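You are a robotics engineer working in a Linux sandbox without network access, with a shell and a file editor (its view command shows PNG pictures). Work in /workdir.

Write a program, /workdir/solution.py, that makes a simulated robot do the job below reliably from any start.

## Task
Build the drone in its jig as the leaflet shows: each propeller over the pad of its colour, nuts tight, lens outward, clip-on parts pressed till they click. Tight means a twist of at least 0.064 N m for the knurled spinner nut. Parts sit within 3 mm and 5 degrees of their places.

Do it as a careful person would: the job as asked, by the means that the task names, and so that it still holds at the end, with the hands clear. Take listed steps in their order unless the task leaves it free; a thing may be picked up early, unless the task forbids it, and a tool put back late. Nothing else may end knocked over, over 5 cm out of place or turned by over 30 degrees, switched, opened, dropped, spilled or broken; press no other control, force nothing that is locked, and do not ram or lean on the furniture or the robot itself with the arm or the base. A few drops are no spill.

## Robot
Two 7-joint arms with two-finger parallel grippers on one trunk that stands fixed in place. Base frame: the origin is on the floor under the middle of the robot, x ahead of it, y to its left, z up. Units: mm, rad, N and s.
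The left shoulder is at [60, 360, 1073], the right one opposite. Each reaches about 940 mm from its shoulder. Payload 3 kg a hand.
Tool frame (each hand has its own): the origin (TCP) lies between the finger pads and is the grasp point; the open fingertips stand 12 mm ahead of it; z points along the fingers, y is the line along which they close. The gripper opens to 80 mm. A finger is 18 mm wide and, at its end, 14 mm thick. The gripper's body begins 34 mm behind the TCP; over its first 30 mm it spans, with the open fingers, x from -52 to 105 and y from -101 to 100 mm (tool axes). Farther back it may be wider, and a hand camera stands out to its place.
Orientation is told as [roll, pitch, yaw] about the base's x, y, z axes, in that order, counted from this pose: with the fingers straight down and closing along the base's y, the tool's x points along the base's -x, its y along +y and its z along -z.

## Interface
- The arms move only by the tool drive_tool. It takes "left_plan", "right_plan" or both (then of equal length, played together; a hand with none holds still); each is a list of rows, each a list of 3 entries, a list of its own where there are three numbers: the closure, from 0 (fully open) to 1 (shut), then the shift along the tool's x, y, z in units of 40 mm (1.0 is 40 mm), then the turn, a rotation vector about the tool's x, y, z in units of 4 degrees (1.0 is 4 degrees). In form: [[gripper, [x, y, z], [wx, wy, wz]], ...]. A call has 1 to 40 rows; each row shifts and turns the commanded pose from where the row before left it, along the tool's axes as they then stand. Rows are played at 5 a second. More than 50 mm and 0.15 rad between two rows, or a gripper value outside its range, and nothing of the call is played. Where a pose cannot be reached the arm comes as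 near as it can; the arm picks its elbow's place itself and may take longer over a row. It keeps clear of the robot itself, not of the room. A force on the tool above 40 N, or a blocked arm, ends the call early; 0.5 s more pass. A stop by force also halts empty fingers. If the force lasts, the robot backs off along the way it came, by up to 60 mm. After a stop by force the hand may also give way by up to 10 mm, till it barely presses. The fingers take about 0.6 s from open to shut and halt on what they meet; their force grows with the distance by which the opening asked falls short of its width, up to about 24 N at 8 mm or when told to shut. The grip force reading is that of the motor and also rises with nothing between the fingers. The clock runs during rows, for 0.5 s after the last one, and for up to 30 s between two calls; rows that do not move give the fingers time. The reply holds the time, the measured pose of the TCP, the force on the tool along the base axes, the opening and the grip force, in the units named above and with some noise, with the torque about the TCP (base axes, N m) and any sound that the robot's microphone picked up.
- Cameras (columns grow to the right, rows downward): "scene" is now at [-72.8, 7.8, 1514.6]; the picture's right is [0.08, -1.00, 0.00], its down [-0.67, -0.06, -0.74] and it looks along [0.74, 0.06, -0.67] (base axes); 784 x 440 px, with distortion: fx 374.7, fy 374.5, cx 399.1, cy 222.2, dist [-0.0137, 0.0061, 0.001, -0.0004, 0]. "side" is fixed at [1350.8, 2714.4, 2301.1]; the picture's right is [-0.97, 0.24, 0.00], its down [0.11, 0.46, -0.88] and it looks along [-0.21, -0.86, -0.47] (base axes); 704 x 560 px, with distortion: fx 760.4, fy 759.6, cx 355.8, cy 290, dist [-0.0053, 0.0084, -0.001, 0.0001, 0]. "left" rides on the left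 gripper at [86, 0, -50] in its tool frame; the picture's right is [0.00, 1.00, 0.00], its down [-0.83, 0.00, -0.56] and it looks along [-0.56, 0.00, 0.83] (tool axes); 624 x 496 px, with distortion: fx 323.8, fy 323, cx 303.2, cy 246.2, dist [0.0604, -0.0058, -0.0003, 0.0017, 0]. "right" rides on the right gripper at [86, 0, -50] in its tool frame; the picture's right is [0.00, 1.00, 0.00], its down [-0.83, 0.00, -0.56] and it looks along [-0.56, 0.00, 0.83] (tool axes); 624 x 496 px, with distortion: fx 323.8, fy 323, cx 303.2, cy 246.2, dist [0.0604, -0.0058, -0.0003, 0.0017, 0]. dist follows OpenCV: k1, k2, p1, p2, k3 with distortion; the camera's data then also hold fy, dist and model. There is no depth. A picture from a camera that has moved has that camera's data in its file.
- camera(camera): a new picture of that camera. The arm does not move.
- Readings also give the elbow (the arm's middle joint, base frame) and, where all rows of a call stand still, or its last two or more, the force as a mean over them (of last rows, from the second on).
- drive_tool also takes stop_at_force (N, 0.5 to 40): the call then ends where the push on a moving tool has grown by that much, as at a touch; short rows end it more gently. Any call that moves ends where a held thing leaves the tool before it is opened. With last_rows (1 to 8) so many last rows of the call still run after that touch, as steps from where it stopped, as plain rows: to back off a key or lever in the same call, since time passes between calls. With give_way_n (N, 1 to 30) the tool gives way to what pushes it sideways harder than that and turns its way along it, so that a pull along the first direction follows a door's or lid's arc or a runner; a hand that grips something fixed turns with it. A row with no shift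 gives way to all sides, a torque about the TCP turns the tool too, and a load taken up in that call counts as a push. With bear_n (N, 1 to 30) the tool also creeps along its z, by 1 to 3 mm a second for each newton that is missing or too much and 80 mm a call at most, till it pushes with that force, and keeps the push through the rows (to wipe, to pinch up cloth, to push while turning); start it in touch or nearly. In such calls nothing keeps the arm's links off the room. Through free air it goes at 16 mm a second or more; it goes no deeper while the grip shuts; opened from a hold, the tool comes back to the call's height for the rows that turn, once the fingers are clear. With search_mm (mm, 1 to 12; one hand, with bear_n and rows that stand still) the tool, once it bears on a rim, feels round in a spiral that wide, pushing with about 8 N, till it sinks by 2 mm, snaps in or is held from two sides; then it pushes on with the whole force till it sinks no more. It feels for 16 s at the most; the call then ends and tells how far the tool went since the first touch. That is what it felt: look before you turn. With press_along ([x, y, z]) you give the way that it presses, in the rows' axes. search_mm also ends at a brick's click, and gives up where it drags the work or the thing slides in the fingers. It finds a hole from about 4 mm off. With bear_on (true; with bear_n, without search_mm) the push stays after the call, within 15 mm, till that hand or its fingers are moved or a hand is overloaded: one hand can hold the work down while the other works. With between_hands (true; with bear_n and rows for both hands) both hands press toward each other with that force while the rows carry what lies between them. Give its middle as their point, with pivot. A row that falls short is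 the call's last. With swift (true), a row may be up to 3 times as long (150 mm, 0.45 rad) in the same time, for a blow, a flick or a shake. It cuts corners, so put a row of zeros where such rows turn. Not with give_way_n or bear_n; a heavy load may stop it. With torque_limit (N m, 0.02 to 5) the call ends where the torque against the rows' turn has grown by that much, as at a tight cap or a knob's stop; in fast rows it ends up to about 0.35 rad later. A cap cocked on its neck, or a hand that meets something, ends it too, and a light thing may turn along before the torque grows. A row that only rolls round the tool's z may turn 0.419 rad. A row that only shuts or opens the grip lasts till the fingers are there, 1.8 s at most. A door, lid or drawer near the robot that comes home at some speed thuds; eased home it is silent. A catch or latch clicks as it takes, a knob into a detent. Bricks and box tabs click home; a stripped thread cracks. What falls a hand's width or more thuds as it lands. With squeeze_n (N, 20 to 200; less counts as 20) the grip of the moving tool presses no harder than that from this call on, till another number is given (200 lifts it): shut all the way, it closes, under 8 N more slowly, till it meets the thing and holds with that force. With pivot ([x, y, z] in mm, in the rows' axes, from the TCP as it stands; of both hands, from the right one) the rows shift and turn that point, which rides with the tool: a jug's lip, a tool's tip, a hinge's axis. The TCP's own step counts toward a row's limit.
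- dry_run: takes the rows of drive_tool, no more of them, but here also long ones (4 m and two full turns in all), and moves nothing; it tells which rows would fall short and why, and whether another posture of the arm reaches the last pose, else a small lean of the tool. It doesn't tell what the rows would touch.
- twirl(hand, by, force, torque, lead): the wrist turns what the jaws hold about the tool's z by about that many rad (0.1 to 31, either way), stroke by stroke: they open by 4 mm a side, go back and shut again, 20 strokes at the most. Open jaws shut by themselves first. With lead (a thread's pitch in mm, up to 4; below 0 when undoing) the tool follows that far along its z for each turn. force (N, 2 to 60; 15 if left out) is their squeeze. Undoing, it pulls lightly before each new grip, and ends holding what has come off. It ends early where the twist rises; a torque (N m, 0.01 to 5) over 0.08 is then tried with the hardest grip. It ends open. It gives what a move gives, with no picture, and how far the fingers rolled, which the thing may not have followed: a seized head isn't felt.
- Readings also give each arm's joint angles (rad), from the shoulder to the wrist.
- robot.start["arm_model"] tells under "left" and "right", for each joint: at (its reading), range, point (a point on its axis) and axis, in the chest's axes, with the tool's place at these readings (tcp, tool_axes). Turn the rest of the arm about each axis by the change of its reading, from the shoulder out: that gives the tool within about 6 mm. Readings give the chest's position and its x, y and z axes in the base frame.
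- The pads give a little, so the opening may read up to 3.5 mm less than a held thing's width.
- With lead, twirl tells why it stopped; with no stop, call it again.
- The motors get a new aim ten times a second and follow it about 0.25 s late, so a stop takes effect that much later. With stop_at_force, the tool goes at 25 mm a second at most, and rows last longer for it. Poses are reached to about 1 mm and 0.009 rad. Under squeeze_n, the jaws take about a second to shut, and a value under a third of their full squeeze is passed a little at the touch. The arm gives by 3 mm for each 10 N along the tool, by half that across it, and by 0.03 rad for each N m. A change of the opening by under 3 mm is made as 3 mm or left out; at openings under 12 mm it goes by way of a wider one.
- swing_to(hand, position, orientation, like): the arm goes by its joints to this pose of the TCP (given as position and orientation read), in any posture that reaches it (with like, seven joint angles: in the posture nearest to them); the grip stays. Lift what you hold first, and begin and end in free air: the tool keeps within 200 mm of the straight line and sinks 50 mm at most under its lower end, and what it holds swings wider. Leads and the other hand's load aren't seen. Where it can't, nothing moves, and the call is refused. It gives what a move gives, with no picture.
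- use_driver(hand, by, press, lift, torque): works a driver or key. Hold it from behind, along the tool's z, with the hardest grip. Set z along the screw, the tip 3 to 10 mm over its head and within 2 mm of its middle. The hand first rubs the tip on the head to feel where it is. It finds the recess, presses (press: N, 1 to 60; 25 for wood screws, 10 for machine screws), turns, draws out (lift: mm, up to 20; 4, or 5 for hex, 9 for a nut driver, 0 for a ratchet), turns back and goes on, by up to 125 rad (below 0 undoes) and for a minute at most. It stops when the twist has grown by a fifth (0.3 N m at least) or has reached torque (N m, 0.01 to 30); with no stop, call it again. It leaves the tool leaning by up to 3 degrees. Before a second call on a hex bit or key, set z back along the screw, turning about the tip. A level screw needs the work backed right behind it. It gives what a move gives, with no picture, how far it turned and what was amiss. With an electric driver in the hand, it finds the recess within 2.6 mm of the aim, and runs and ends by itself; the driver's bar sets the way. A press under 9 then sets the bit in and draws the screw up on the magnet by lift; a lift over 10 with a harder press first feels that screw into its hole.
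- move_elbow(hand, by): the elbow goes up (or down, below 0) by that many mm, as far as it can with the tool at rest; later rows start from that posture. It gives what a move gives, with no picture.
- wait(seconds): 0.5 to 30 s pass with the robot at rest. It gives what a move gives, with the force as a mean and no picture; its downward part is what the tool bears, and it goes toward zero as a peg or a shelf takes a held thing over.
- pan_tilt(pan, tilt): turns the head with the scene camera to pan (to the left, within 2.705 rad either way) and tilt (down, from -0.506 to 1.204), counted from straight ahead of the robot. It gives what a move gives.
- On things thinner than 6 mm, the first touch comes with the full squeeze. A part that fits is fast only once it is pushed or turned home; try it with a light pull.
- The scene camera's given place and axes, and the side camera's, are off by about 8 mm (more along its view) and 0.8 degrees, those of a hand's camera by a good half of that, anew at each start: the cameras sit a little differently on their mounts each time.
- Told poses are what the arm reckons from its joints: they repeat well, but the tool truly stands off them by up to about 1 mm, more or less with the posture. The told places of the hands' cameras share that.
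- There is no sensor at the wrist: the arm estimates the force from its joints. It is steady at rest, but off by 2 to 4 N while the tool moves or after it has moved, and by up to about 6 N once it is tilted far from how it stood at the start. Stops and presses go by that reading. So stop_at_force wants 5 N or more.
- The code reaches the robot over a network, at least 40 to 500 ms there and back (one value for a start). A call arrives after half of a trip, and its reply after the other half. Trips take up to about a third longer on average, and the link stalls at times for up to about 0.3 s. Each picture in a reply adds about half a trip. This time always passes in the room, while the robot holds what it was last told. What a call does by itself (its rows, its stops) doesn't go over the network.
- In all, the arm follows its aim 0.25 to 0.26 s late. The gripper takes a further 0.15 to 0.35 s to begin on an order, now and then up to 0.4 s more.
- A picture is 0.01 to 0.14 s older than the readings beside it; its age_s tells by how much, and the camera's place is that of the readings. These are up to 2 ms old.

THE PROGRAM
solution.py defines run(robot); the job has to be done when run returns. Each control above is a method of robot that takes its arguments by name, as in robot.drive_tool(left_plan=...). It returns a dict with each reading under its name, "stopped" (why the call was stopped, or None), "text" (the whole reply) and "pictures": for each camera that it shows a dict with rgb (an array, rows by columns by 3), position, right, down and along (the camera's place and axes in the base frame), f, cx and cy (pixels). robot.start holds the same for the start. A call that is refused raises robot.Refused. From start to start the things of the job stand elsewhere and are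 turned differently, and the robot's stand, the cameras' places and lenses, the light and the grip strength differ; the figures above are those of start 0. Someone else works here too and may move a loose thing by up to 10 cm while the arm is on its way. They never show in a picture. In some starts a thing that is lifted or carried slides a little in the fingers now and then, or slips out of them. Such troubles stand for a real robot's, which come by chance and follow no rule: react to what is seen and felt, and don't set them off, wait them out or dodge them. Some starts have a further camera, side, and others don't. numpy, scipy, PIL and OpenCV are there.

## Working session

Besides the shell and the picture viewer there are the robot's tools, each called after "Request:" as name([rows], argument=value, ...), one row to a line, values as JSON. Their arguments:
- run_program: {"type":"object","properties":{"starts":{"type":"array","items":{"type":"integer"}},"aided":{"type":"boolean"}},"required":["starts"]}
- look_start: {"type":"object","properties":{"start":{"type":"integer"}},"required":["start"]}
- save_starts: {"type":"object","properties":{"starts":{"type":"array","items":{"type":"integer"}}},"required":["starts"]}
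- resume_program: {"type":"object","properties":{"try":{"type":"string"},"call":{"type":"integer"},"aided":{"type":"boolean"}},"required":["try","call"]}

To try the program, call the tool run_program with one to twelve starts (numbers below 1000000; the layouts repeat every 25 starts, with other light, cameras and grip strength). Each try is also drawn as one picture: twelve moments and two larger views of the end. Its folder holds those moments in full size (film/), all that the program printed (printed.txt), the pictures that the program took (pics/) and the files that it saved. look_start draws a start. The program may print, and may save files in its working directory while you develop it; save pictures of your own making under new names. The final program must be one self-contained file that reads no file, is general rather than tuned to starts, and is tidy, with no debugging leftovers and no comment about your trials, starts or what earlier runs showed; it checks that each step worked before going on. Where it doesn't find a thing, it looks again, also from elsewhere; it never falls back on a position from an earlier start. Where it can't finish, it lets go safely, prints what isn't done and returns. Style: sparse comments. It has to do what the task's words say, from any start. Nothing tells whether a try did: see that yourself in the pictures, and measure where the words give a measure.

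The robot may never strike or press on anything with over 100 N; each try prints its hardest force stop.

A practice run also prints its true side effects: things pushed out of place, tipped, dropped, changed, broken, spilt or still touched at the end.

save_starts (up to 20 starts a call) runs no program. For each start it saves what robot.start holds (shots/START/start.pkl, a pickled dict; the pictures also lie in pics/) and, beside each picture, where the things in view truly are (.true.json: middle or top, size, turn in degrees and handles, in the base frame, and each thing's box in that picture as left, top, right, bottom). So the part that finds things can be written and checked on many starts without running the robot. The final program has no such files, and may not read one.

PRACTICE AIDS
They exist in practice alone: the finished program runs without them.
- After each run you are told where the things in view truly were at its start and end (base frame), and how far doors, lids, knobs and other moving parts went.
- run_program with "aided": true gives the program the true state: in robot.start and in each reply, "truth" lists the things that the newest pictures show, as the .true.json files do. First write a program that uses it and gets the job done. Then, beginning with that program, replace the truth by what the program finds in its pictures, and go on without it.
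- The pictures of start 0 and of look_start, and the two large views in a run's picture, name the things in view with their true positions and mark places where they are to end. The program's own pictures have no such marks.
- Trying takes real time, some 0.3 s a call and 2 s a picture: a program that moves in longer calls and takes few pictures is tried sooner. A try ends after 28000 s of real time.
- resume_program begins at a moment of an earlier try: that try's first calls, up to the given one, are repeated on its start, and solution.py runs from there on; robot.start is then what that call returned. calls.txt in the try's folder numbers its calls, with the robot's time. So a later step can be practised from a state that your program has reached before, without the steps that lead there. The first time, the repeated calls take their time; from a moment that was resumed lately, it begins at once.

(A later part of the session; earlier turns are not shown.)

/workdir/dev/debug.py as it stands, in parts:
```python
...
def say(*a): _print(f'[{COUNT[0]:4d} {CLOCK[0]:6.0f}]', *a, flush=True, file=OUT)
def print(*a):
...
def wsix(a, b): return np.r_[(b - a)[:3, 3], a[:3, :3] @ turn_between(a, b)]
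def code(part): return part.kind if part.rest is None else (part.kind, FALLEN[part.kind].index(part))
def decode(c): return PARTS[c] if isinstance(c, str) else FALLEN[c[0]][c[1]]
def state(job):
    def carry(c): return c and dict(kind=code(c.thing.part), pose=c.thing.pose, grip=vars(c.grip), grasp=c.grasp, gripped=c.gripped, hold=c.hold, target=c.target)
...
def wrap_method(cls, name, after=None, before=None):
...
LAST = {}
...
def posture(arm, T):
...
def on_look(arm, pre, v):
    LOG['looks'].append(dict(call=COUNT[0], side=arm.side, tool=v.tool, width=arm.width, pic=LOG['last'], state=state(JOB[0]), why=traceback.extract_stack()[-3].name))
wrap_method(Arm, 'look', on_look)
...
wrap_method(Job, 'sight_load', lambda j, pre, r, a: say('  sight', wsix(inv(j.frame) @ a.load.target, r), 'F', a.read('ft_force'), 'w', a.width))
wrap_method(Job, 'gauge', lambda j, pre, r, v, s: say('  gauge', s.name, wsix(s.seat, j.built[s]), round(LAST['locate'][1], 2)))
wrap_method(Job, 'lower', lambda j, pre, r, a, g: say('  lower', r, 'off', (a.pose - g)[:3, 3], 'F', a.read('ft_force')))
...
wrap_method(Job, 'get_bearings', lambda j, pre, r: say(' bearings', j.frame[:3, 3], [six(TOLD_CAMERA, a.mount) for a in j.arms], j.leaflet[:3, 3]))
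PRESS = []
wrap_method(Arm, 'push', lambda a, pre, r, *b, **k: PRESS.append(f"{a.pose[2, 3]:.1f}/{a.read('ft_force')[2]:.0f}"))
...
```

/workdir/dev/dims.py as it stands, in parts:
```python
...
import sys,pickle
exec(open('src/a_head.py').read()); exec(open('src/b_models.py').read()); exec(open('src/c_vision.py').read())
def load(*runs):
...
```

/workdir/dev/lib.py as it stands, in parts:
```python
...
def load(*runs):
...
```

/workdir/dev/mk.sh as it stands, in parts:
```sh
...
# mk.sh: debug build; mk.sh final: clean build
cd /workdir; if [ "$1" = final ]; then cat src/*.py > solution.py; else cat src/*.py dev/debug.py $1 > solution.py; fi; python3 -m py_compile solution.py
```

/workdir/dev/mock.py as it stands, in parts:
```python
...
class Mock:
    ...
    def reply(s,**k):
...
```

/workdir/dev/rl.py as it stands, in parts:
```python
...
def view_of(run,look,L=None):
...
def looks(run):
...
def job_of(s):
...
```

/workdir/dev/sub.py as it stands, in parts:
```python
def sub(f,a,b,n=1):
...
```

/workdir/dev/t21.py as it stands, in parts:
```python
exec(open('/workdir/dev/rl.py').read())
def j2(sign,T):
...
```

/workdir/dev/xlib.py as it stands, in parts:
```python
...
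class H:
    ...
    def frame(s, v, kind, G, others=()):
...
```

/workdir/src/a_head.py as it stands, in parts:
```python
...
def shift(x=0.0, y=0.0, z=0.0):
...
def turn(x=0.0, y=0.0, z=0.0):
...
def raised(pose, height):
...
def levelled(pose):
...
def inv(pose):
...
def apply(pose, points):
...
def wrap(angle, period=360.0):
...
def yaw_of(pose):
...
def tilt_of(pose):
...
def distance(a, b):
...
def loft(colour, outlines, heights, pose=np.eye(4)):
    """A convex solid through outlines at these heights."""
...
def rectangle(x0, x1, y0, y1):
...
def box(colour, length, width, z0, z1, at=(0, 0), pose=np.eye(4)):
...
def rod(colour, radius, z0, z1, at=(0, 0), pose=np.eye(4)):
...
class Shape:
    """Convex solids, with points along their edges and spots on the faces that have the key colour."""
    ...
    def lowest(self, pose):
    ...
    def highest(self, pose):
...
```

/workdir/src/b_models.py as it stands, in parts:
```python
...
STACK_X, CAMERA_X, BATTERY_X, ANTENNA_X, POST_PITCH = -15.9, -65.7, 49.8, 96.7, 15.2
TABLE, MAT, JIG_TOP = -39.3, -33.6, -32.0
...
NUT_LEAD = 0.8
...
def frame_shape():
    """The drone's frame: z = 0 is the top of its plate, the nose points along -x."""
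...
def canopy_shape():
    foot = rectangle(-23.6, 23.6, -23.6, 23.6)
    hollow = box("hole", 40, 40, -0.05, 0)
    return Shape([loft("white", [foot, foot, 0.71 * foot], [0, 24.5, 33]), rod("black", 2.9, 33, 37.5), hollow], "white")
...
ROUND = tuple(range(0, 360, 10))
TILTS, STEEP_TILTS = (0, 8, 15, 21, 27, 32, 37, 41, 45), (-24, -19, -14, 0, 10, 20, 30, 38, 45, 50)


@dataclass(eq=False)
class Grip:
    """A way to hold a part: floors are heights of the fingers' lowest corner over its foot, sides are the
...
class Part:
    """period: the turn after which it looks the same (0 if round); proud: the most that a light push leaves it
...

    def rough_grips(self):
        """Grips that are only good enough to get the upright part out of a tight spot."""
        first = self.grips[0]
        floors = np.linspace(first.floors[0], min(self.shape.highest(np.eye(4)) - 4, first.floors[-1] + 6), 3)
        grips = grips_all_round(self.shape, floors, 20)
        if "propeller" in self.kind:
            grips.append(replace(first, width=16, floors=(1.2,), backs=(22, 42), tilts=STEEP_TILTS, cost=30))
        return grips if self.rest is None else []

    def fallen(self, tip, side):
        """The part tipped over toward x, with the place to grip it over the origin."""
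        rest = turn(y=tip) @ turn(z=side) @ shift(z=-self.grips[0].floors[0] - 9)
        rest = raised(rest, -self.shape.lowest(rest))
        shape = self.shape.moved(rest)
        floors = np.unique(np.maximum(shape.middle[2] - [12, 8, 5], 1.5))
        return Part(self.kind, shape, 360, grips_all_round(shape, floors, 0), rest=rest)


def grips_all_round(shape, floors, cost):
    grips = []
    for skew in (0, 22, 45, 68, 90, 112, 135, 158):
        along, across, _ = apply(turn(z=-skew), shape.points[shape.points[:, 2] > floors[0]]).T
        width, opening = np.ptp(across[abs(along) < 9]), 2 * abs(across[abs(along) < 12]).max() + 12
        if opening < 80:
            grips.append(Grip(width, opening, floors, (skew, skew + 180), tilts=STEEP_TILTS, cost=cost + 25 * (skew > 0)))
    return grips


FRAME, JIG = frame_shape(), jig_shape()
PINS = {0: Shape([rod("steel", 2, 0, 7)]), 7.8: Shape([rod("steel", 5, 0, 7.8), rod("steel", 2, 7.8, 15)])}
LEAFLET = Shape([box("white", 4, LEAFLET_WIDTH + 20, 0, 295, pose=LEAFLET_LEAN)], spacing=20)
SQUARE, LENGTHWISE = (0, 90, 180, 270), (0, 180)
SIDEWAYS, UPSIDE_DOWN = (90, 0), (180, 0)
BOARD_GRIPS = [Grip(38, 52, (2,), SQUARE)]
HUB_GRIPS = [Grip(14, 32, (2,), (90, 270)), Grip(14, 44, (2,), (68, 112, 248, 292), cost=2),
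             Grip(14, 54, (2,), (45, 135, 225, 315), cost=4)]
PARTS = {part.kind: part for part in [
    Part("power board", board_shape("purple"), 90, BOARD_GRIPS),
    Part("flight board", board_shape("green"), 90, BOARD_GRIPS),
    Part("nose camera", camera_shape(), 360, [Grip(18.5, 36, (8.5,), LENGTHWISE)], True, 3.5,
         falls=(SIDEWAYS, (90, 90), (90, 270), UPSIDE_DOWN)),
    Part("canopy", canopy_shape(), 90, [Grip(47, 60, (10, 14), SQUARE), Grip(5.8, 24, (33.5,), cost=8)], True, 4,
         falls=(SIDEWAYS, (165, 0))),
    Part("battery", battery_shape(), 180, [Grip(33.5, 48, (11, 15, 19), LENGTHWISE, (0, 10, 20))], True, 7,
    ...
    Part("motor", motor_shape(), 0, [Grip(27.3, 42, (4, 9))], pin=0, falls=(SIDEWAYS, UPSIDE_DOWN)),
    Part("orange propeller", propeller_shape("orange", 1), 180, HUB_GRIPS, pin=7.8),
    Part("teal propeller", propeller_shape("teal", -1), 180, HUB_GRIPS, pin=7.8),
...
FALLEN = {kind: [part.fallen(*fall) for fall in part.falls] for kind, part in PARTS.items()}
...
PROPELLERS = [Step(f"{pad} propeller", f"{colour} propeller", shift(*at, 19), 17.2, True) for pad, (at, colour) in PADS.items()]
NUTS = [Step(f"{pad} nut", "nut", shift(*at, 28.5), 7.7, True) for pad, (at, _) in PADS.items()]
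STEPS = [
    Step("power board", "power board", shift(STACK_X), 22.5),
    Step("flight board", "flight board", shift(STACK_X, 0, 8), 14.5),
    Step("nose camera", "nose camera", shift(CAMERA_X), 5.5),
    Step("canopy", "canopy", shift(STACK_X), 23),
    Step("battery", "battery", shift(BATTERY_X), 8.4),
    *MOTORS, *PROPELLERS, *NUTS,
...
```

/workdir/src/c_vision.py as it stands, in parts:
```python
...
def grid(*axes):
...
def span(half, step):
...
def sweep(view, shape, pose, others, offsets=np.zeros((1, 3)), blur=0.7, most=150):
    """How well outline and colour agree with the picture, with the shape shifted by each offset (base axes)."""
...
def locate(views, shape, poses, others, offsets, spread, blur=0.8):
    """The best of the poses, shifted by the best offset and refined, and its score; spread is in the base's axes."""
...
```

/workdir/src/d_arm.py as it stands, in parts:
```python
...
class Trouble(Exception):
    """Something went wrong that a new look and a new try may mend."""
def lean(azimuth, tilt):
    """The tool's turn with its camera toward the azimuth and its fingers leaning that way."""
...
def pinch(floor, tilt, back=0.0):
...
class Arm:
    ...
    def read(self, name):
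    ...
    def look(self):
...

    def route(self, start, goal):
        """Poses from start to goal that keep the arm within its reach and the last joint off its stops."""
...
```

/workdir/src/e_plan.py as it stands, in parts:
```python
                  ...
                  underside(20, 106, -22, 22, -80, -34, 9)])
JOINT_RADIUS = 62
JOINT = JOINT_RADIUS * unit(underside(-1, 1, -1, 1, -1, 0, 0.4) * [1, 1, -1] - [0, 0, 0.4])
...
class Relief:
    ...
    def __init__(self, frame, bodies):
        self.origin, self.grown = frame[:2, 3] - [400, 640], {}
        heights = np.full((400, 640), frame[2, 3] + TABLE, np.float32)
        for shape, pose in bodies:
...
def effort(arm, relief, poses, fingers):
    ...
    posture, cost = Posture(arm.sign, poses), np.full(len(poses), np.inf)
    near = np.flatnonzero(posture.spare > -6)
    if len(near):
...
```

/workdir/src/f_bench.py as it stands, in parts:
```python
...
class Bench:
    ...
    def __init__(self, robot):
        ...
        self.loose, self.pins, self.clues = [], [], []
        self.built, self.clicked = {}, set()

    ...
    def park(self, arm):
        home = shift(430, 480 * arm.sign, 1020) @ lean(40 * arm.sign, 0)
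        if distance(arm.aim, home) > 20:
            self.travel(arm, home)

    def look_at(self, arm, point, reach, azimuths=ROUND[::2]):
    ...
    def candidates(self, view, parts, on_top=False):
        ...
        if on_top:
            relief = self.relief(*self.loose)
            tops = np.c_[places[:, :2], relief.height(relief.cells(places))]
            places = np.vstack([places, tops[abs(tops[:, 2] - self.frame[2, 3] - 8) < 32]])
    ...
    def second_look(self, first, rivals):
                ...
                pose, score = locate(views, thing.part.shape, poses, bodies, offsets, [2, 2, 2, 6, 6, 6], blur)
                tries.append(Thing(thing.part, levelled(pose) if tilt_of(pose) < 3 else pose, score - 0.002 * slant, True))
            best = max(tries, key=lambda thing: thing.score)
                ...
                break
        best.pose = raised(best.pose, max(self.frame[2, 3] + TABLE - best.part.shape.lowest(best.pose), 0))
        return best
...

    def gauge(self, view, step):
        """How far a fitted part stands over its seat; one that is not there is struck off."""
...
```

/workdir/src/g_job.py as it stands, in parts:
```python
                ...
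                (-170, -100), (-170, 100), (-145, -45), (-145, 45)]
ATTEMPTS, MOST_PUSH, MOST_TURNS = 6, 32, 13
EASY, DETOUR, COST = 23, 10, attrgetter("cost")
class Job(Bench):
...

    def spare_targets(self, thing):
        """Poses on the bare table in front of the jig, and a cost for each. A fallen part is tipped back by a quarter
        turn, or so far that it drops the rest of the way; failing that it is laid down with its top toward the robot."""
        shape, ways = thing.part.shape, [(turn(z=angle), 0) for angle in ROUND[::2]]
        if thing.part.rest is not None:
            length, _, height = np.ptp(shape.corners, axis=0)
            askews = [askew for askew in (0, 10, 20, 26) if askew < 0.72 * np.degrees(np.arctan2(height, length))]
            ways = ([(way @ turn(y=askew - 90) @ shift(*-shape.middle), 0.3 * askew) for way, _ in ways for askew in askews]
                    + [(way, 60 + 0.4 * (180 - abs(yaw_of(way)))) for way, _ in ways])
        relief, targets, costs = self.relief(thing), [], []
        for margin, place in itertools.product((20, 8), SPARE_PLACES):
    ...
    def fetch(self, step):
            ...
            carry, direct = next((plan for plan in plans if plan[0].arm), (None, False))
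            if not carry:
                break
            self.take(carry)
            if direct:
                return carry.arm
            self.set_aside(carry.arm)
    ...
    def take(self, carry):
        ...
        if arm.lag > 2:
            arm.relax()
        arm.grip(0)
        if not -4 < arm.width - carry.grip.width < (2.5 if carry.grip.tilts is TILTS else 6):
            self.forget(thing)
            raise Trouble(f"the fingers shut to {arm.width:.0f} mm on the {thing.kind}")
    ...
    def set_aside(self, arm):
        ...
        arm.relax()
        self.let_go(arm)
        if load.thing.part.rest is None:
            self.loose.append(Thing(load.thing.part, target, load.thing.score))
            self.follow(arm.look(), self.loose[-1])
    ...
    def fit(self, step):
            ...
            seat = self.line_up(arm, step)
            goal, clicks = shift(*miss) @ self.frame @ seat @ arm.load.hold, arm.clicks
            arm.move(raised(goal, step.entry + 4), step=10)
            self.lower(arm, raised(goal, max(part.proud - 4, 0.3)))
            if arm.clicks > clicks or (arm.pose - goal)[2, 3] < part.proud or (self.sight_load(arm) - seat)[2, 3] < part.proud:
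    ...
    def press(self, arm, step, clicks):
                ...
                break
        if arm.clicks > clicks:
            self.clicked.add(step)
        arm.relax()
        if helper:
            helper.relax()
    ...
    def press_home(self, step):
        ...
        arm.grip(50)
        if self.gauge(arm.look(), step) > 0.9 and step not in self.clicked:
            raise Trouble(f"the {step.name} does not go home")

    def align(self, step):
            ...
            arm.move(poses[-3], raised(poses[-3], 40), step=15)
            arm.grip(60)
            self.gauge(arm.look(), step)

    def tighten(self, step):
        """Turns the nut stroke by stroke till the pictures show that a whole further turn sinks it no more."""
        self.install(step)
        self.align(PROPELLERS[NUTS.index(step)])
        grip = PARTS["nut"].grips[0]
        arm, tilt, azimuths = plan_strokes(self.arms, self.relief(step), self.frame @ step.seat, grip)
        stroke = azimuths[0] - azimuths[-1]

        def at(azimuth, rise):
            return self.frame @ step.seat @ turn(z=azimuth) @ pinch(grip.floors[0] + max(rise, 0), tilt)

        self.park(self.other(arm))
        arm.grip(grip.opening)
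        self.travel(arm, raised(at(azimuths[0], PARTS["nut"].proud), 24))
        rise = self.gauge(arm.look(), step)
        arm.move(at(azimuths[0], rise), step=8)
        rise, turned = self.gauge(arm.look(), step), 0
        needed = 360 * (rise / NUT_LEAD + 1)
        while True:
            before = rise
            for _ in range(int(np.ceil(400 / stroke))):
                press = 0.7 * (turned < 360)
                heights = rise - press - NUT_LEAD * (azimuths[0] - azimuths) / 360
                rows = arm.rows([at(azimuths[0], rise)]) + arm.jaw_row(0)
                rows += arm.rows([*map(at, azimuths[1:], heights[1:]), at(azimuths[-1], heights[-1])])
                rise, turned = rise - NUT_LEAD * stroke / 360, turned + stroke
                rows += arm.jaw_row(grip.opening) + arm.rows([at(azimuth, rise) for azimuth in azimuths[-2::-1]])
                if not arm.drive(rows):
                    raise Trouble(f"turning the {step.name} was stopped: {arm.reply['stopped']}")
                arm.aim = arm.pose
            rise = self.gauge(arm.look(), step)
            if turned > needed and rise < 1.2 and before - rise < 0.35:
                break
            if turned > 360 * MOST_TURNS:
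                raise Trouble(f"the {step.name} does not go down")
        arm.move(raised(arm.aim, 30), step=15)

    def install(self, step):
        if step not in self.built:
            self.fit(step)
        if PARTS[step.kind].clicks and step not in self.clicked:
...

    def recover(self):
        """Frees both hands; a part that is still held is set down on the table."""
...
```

View /workdir/v/a.png

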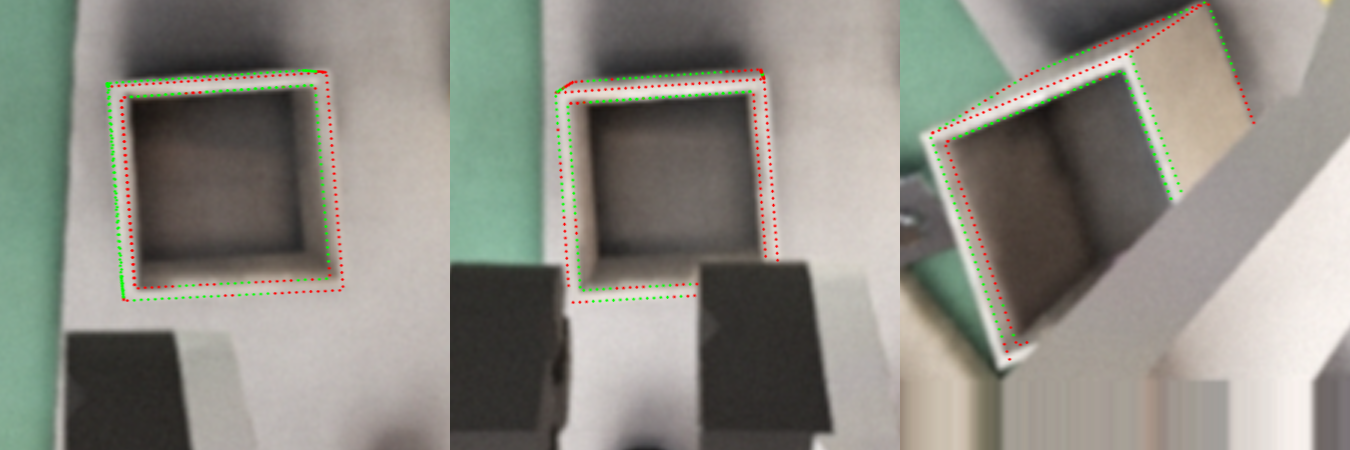

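```bash
cd /workdir && cat > dev/t22.py <<'E'
exec(open('/workdir/dev/rl.py').read())
run='021_start19'; L=looks(run); vs=[view_of(run,[l for l in L if l['call']==c][0]) for c in (97,105,103)]; j=job_of([l for l in L if l['call']==97][0]['state'])
for h,w in itertools.product((23.6,24.2),(41,42.2,43.5)):
    foot = rectangle(-h,h,-h,h)
    sh=Shape([loft("white", [foot, foot, 0.71 * foot], [0, 24.5, 33]), rod("black", 2.9, 33, 37.5), box("hole", w, w, -0.4, 0)], "white").moved(shift(z=37.5)@turn(y=180))
    pose,score=locate(vs,sh,[shift(784,-120,767)@turn(a,b)@turn(z=4)@shift(z=-18.7) for a,b in grid(span(4,2),20+span(6,2))],j.bodies(),grid(span(5,1),span(5,1),span(4,2)),[2,2,2,6,6,6]); print(h,w,pose[:3,3],tilt_of(pose),sh.lowest(pose),score,[sweep(v,sh,pose,j.bodies()).round(2) for v in vs])
sh.key_spots=sh.key_spots[:0]; print([sweep(v,sh,pose,j.bodies()).round(2) for v in vs])
E
python3 dev/t22.py
```

```text
23.6 41 [ 775.04 -119.96  750.1 ] 25.18935803163949 746.9067361078411 0.5570859757174255 [array([0.68]), array([0.67]), array([0.64])]
23.6 42.2 [ 777.3  -119.5   749.56] 21.21357748221336 747.5935733685836 0.45010912396391767 [array([0.56]), array([0.47]), array([0.62])]
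23.6 43.5 [ 776.16 -120.24  749.71] 21.073577950861125 747.6467992558786 0.4013336539485559 [array([0.53]), array([0.58]), array([0.62])]
24.2 41 [ 772.72 -120.25  751.42] 28.786227819112053 746.7749343471842 0.49439317156727536 [array([0.6]), array([0.63]), array([0.61])]
24.2 42.2 [ 774.03 -121.23  750.35] 26.112225626208843 746.2043913533377 0.4718293157401409 [array([0.59]), array([0.62]), array([0.61])]
24.2 43.5 [ 774.03 -118.06  748.25] 22.982412704338753 745.4777453686095 0.4103035034953914 [array([0.5]), array([0.54]), array([0.68])]
[array([0.5]), array([0.54]), array([0.76])]
```

```bash
cd /workdir && python3 - <<'E'
import sys; sys.path.insert(0,'dev')
from sub import sub
B='src/b_models.py'
sub(B,'box("hole", 40, 40, -0.05, 0)','box("hole", 41, 41, -0.4, 0)')
sub(B,'(SIDEWAYS, (165, 0))','(SIDEWAYS, (156, 0))')
sub(B,'HUB_GRIPS, pin=7.8)','HUB_GRIPS, pin=7.8, falls=((45, 0),))',2)
sub(B,'shift(BATTERY_X), 8.4)','shift(BATTERY_X, 0, 0.6), 8.4)')
sub(B,'(-24, -19, -14, 0, 10, 20, 30, 38, 45, 50)','(-30, -24, -19, -14, 0, 10, 20, 30, 38, 45, 50, 58)')
s=open(B).read()
a=s.index('    def rough_grips(self):'); b=s.index('FRAME, JIG = frame_shape()')
s=s[:a]+'''    def rough_grips(self):
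        """Grips that are only good enough to get the upright part out of a tight spot."""
        first = self.grips[0]
        floors = np.linspace(first.floors[0], min(self.shape.highest(np.eye(4)) - 4, first.floors[-1] + 6), 3)
        return grips_all_round(self.shape, floors, 20) if self.rest is None else []

    def fallen(self, tip, side):
        """The part tipped over toward x, with the place to grip it over the origin."""
        rest = turn(y=tip) @ turn(z=side) @ shift(z=-max(self.shape.middle[2], self.grips[0].floors[0] + 4))
        rest = raised(rest, -self.shape.lowest(rest))
        shape = self.shape.moved(rest)
        floors = np.unique(np.maximum(shape.middle[2] - [12, 8, 5, 0], 1.5).round(1))
        return Part(self.kind, shape, 360, grips_all_round(shape, floors, 0), rest=rest)

    def tippings(self):
        """Turns that bring the fallen part upright, or from its head onto its side, and a cost for each.
        A turn may stop short where the part drops the rest of the way."""
        upright, tip = PARTS[self.kind], tilt_of(self.rest)
        goals = [turn(y=-tip) @ self.rest]
        if tip > 135:
            goals = [turn(y=90) @ turn(z=side + spin) for tip, side in upright.falls if tip == 90
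                     for spin in range(0, 360, upright.period or 45)]
        for goal, short in itertools.product(goals, (0, 10, 20, 26)):
            corners = (upright.shape.corners - upright.shape.middle) @ (turn(y=1.35 * short) @ goal)[:3, :3].T
            if not short or corners[corners[:, 2].argmin(), 0] > 0:
                yield turn(y=short) @ goal @ inv(self.rest), 0.3 * short


def grips_all_round(shape, floors, cost):
    grips = []
    for side, back in itertools.product(np.arange(0, 360, 22.5), (0, 20, 40)):
        along, across, _ = apply(shift(back) @ turn(z=-side), shape.points[shape.points[:, 2] > floors[0]]).T
        between = across[abs(along) < 9]
        if along.min() < -4 and len(between) and abs(between.min() + between.max()) < 6:
            opening = 2 * abs(across[abs(along) < 12]).max() + 12
            if opening < 80:
                grips.append(Grip(np.ptp(between), opening, floors, (side,), (back,), STEEP_TILTS, cost + 25 * (side % 180 > 0)))
    return grips


'''+s[b:]
open(B,'w').write(s)

E_='src/e_plan.py'
sub(E_,'''JOINT_RADIUS = 62''','''HAND_CORNERS = np.array([(106, 0, -34), (-52, 0, -48), (0, 101, -34), (0, -101, -34)])
JOINT_RADIUS = 62''')
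sub(E_,'''        self.origin, self.grown = frame[:2, 3] - [400, 640], {}
        heights = np.full((400, 640), frame[2, 3] + TABLE, np.float32)''','''        self.origin, self.table, self.grown = frame[:2, 3] - [400, 640], frame[2, 3] + TABLE, {}
        heights = np.full((400, 640), self.table, np.float32)''')
sub(E_,'''    near = np.flatnonzero(posture.spare > -6)''','''    near = np.flatnonzero((posture.spare > -6) & (placed(poses, HAND_CORNERS)[..., 2].min(1) > relief.table))''')
sub(E_,'''@dataclass
class Carry:''','''def as_it_lies(thing):
    """The thing as an upright or a fallen part whose own axes stand about level."""
    upright, rest = PARTS[thing.kind], thing.part.rest
    if tilt_of(thing.pose) < 12:
        return replace(thing, pose=levelled(thing.pose) if tilt_of(thing.pose) < 3 else thing.pose)
    pose = thing.pose if rest is None else thing.pose @ rest
    tip, heading = tilt_of(pose), np.degrees(np.arctan2(pose[1, 2], pose[0, 2]))
    if tip < 12:
        return replace(thing, part=upright, pose=pose)
    part = upright.fallen(tip, yaw_of(turn(y=-tip) @ turn(z=-heading) @ pose))
    return replace(thing, part=part, pose=pose @ inv(part.rest))


@dataclass
class Carry:''')

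D='src/d_arm.py'
sub(D,'''    def route(self, start, goal):''','''    def raise_elbow(self):
        """Swings the shoulder back where it has turned over and left the elbow hanging."""
        joints = self.read("joint angles")
        if abs(joints[2]) > 1.2:
            with contextlib.suppress(self.robot.Refused):
                self.reply = self.robot.swing_to(hand=self.side, position=self.read("position").tolist(),
                                                 orientation=self.read("orientation").tolist(),
                                                 like=[-0.25, 0.25, 0, 2, 0, 0.9, joints[6]])
                self.aim = self.pose

    def route(self, start, goal):''')

F='src/f_bench.py'
sub(F,'''        home = shift(430, 480 * arm.sign, 1020) @ lean(40 * arm.sign, 0)
        if distance(arm.aim, home) > 20:
            self.travel(arm, home)
''','''        home = shift(610, 510 * arm.sign, 945) @ lean(30 * arm.sign, 0)
        if distance(arm.aim, home) > 20:
            self.travel(arm, home)
            arm.raise_elbow()
''')
sub(F,'self.built, self.clicked = {}, set()','self.built, self.clicked, self.unchecked = {}, set(), set()')
sub(F,'''            relief = self.relief(*self.loose)
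''','''            relief = Relief(self.frame, [body for body in self.bodies(*self.loose) if body[0] is not LEAFLET])
''')
sub(F,'''                tries.append(Thing(thing.part, levelled(pose) if tilt_of(pose) < 3 else pose, score - 0.002 * slant, True))''',
'''                tries.append(Thing(thing.part, pose, score - 0.002 * slant, True))''')
sub(F,'''        best.pose = raised(best.pose,''','''        best = as_it_lies(best)
        best.pose = raised(best.pose,''')
s=open(F).read()
s=s[:s.index('    def gauge(self, view, step):')]+'''    def rise(self, step):
        """How far a fitted part stands over its seat."""
        return (self.built[step] - step.seat)[2, 3]

    def gauge(self, view, step):
        """Brings a fitted part's pose up to date and tells whether it shows on its seat."""
        part, least = PARTS[step.kind], FAINT if step in self.built else LIKELY
        seated = self.frame @ step.seat @ turn(z=yaw_of(self.built.get(step, step.seat)))
        poses = [seated @ turn(z=angle) for angle in (span(90, 4) if step.spins and part.period else [0])]
        for play in (0, 1) if step.kind == "nut" else (1,):
            offsets = grid(span(play, 1), span(play, 1), np.arange(-1, step.entry + 1, 0.5))
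            spread = [0.15 + 0.45 * play] * 2 + [3, 0.3, 0.3, 2]
            pose, score = locate([view], part.shape, poses, self.bodies(step), offsets, spread, 1.1)
            if score > least:
                self.built[step] = inv(self.frame) @ levelled(pose)
                return True
        return False

    def inspect(self, step, first=None):
        """Tells whether the step's part is on its seat, looking from other sides too before it is struck off."""
        seat = (self.frame @ step.seat)[:3, 3]
        for view in filter(None, itertools.chain([first], (self.look_down(seat, 170, span(50, 10) + side) for side in (0, 120, 240)))):
            self.follow_frame(view)
            if self.gauge(view, step):
                break
        else:
            if self.built.pop(step, None) is not None:
                self.clues.append(seat)
        self.unchecked.discard(step)
        return step in self.built

    def confirm(self, arm, step):
        self.unchecked.add(step)
        if not self.inspect(step, arm.look()):
            raise Trouble(f"the {step.name} is not on its seat")
'''
open(F,'w').write(s)

G='src/g_job.py'
s=open(G).read()
a=s.index('    def spare_targets(self, thing):'); b=s.index('        relief, targets, costs = self.relief(thing), [], []')
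s=s[:a]+'''    def spare_targets(self, thing):
        """Poses on the bare table in front of the jig, and a cost for each. A fallen part that can't be tipped
        back at once is laid down with its top toward the robot."""
        shape, ways = thing.part.shape, [(turn(z=angle), 0) for angle in ROUND[::2]]
        if thing.part.rest is not None:
            ways = ([(way @ tipping, cost) for tipping, cost in thing.part.tippings() for way, _ in ways]
                    + [(way, 60 + 0.4 * (180 - abs(yaw_of(way)))) for way, _ in ways])
            ways = [(shift(*-apply(way, shape.middle)) @ way, cost) for way, cost in ways]
'''+s[b:]
open(G,'w').write(s)
sub(G,'''            if not carry:
                break
''','''            if not carry:
                for thing in things:
                    self.forget(thing)
                break
''')
sub(G,'''            goal, clicks = shift(*miss) @ self.frame @ seat @ arm.load.hold, arm.clicks
''','''            goal, clicks = shift(*miss) @ self.frame @ seat @ arm.load.hold, arm.clicks
            self.unchecked.add(step)
''')
sub(G,'''        self.let_go(arm)
        self.gauge(arm.look(), step)
''','''        self.let_go(arm)
        self.confirm(arm, step)
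''')
sub(G,'''        if arm.clicks > clicks:
            self.clicked.add(step)
        arm.relax()
''','''        arm.relax()
        if arm.clicks > clicks:
            self.clicked.add(step)
''')
sub(G,'''        if self.gauge(arm.look(), step) > 0.9 and step not in self.clicked:
            raise Trouble(f"the {step.name} does not go home")
''','''        self.confirm(arm, step)
''')
sub(G,'''            arm.grip(60)
            self.gauge(arm.look(), step)
''','''            arm.grip(60)
            self.confirm(arm, step)
''')
s=open(G).read()
a=s.index('    def tighten(self, step):'); b=s.index('    def recover(self):')
s=s[:a]+'''    def tighten(self, step):
        """Turns the nut stroke by stroke till the pictures show that a whole further turn sinks it no more."""
        propeller, grip = PROPELLERS[NUTS.index(step)], PARTS["nut"].grips[0]
        self.install(step)
        self.align(propeller)
        arm, tilt, azimuths = plan_strokes(self.arms, self.relief(step), self.frame @ step.seat, grip)
        stroke, blades = azimuths[0] - azimuths[-1], yaw_of(self.built[propeller])

        def at(azimuth, rise):
            return self.frame @ step.seat @ turn(z=azimuth) @ pinch(grip.floors[0] + max(rise, 0), tilt)

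        def read_rise():
            view = arm.look()
            self.follow_frame(view)
            if not self.gauge(view, step):
                self.unchecked.add(step)
                raise Trouble(f"the {step.name} does not show")
            if self.rise(step) > 1 and self.gauge(view, propeller) and abs(wrap(yaw_of(self.built[propeller]) - blades, 180)) > 2.5:
                raise Trouble(f"the {propeller.name} has turned")
            return self.rise(step)

        self.park(self.other(arm))
        arm.grip(grip.opening)
        self.travel(arm, raised(at(azimuths[0], PARTS["nut"].proud), 24))
        arm.move(at(azimuths[0], read_rise()), step=8)
        rise, turned = read_rise(), 0
        needed = 360 * (max(rise, 0) / NUT_LEAD + SPARE_TURNS)
        while True:
            before = rise
            for _ in range(int(np.ceil(400 / stroke))):
                press = 0.7 * (turned < 360 and rise > 3)
                heights = rise - press - NUT_LEAD * (azimuths[0] - azimuths) / 360
                rows = arm.rows([at(azimuths[0], rise)]) + arm.jaw_row(0)
                rows += arm.rows([*map(at, azimuths[1:], heights[1:]), at(azimuths[-1], heights[-1])])
                rise, turned = rise - NUT_LEAD * stroke / 360, turned + stroke
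                rows += arm.jaw_row(grip.opening) + arm.rows([at(azimuth, rise) for azimuth in azimuths[-2::-1]])
                if not arm.drive(rows):
                    raise Trouble(f"turning the {step.name} was stopped: {arm.reply['stopped']}")
                arm.aim = arm.pose
            rise = read_rise()
            if turned > needed and rise < 1.2 and before - rise < 0.35:
                break
            if turned > 360 * MOST_TURNS:
                raise Trouble(f"the {step.name} does not go down")
        arm.move(raised(arm.aim, 30), step=15)

    def install(self, step):
        if step in self.unchecked:
            self.inspect(step)
        if step not in self.built:
            self.fit(step)
        clips = PARTS[step.kind].clicks
        for _ in range(2):
            if step.kind == "nut" or (step in self.clicked and self.rise(step) < 1.5 if clips else self.rise(step) < 2.5):
                return
            self.press_home(step)
        if self.rise(step) > (1 if clips and step not in self.clicked else 2.5):
            raise Trouble(f"the {step.name} does not go home")

'''+s[b:]
s=s.replace('ATTEMPTS, MOST_PUSH, MOST_TURNS = 6, 32, 13','ATTEMPTS, MOST_PUSH, SPARE_TURNS, MOST_TURNS = 6, 32, 1.8, 14')
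open(G,'w').write(s)

# debug
sub('dev/debug.py',"def code(part): return part.kind if part.rest is None else (part.kind, FALLEN[part.kind].index(part))",
"def code(part):\n    if part.rest is None: return part.kind\n    tip = tilt_of(part.rest); return (part.kind, round(float(tip)), round(float(yaw_of(turn(y=-tip) @ part.rest))))")
sub('dev/debug.py',"else FALLEN[c[0]][c[1]]","else PARTS[c[0]].fallen(*c[1:])")
sub('dev/rl.py',"else FALLEN[c[0]][c[1]]","else FALLEN[c[0]][c[1]] if len(c) == 2 else PARTS[c[0]].fallen(*c[1:])")
sub('dev/debug.py',"say('  gauge', s.name, wsix(s.seat, j.built[s]), round(LAST['locate'][1], 2))","say('  gauge', s.name, wsix(s.seat, j.built[s]) if r else 'NOT SEEN', round(LAST['locate'][1], 2))")
sub('dev/debug.py',"dict(call=COUNT[0], side=arm.side,","dict(call=COUNT[0], joints=arm.read('joint angles'), side=arm.side,")
sub('dev/debug.py',"PRESS = []","wrap_method(Arm, 'raise_elbow', lambda a, pre, r: abs(pre[2]) > 0.6 and say('  ELBOW', a.side, pre, a.read('joint angles')), lambda a: a.read('joint angles'))\nPRESS = []")
E
dev/mk.sh; cat > dev/t23.py <<'E'
exec(open('/workdir/dev/rl.py').read())
def show(j,step,things):
    t=time.time(); c,d=j.plan_fetch(step,things)
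    if not c.arm: print('  none',round(time.time()-t)); return
    def po(T): return f"az{np.degrees(np.arctan2(T[1,0],T[0,0])):.0f} t{180-tilt_of(T):.0f}{'+' if T[2,0]>0 else '-'}"
    R=c.target@(c.thing.part.rest if c.thing.part.rest is not None else np.eye(4))
    print('  ',c.thing.kind,c.arm.side,f'cost {c.cost:.0f} w{c.grip.width:.0f} back',c.grip.backs,po(c.thing.pose@c.grasp),'->',po(c.target@c.hold),'ends tip',round(tilt_of(R)),d,f'{time.time()-t:.0f}s')
for run,call,step in (('021_start19',97,STEPS[3]),('021_start17',234,PROPELLERS[0])):
    L=looks(run); l=[l for l in L if l['call']==call][0]; j=job_of(l['state']); v=view_of(run,l)
    t=time.time(); found=j.candidates(v,[p for k in j.missing() for p in [PARTS[k],*FALLEN[k]]],True); print(run,[(f.kind,f.part.rest is not None and round(tilt_of(f.part.rest)),round(f.score,2),f.middle.round()) for f in found[:4]],time.time()-t)
    second=view_of(run,[l for l in L if l['call']==(103 if '19' in run else 426)][0]); j.look_down=lambda *a:second
    th=j.second_look(v,[f for f in found if np.linalg.norm(f.middle-found[0].middle)<20]); print(th.score,th.pose[:3,3],tilt_of(th.pose),th.part.rest is not None and tilt_of(th.part.rest))
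    j.loose.append(th); show(j,step,[th])
E
OMP_NUM_THREADS=1 python3 dev/t23.py
```

```text
021_start19 [('canopy', 90, np.float64(0.37), array([ 859., -249.,  771.])), ('canopy', 90, np.float64(0.35), array([ 859., -263.,  771.])), ('canopy', 90, np.float64(0.28), array([ 863., -168.,  771.])), ('canopy', False, np.float64(0.24), array([ 855., -236.,  766.]))] 16.031609535217285
0.25404052608680194 [ 859.14 -259.43  749.41] 0.0 89.99999999999999
   antenna right cost 7 w16 back (0,) az-0 t0- -> az20 t0- ends tip 0 False 3s
021_start17 [('teal propeller', 45, np.float64(0.47), array([777., 396., 757.]))] 3.1957569122314453
0.45151256569357445 [777.3  396.07 748.81] 8.537736462515939e-07 45.00000000000001
   teal propeller left cost 101 w32 back (0,) az139 t0- -> az-45 t0- ends tip 45 False 10s
```

```bash
cd /workdir && ls && wc -l src/*.py
```

```text
__pycache__
dev
old
pics
runs
shots
solution.py
src
start0
v
  220 src/a_head.py
  223 src/b_models.py
  281 src/c_vision.py
  180 src/d_arm.py
  197 src/e_plan.py
  283 src/f_bench.py
  385 src/g_job.py
 1769 total
```

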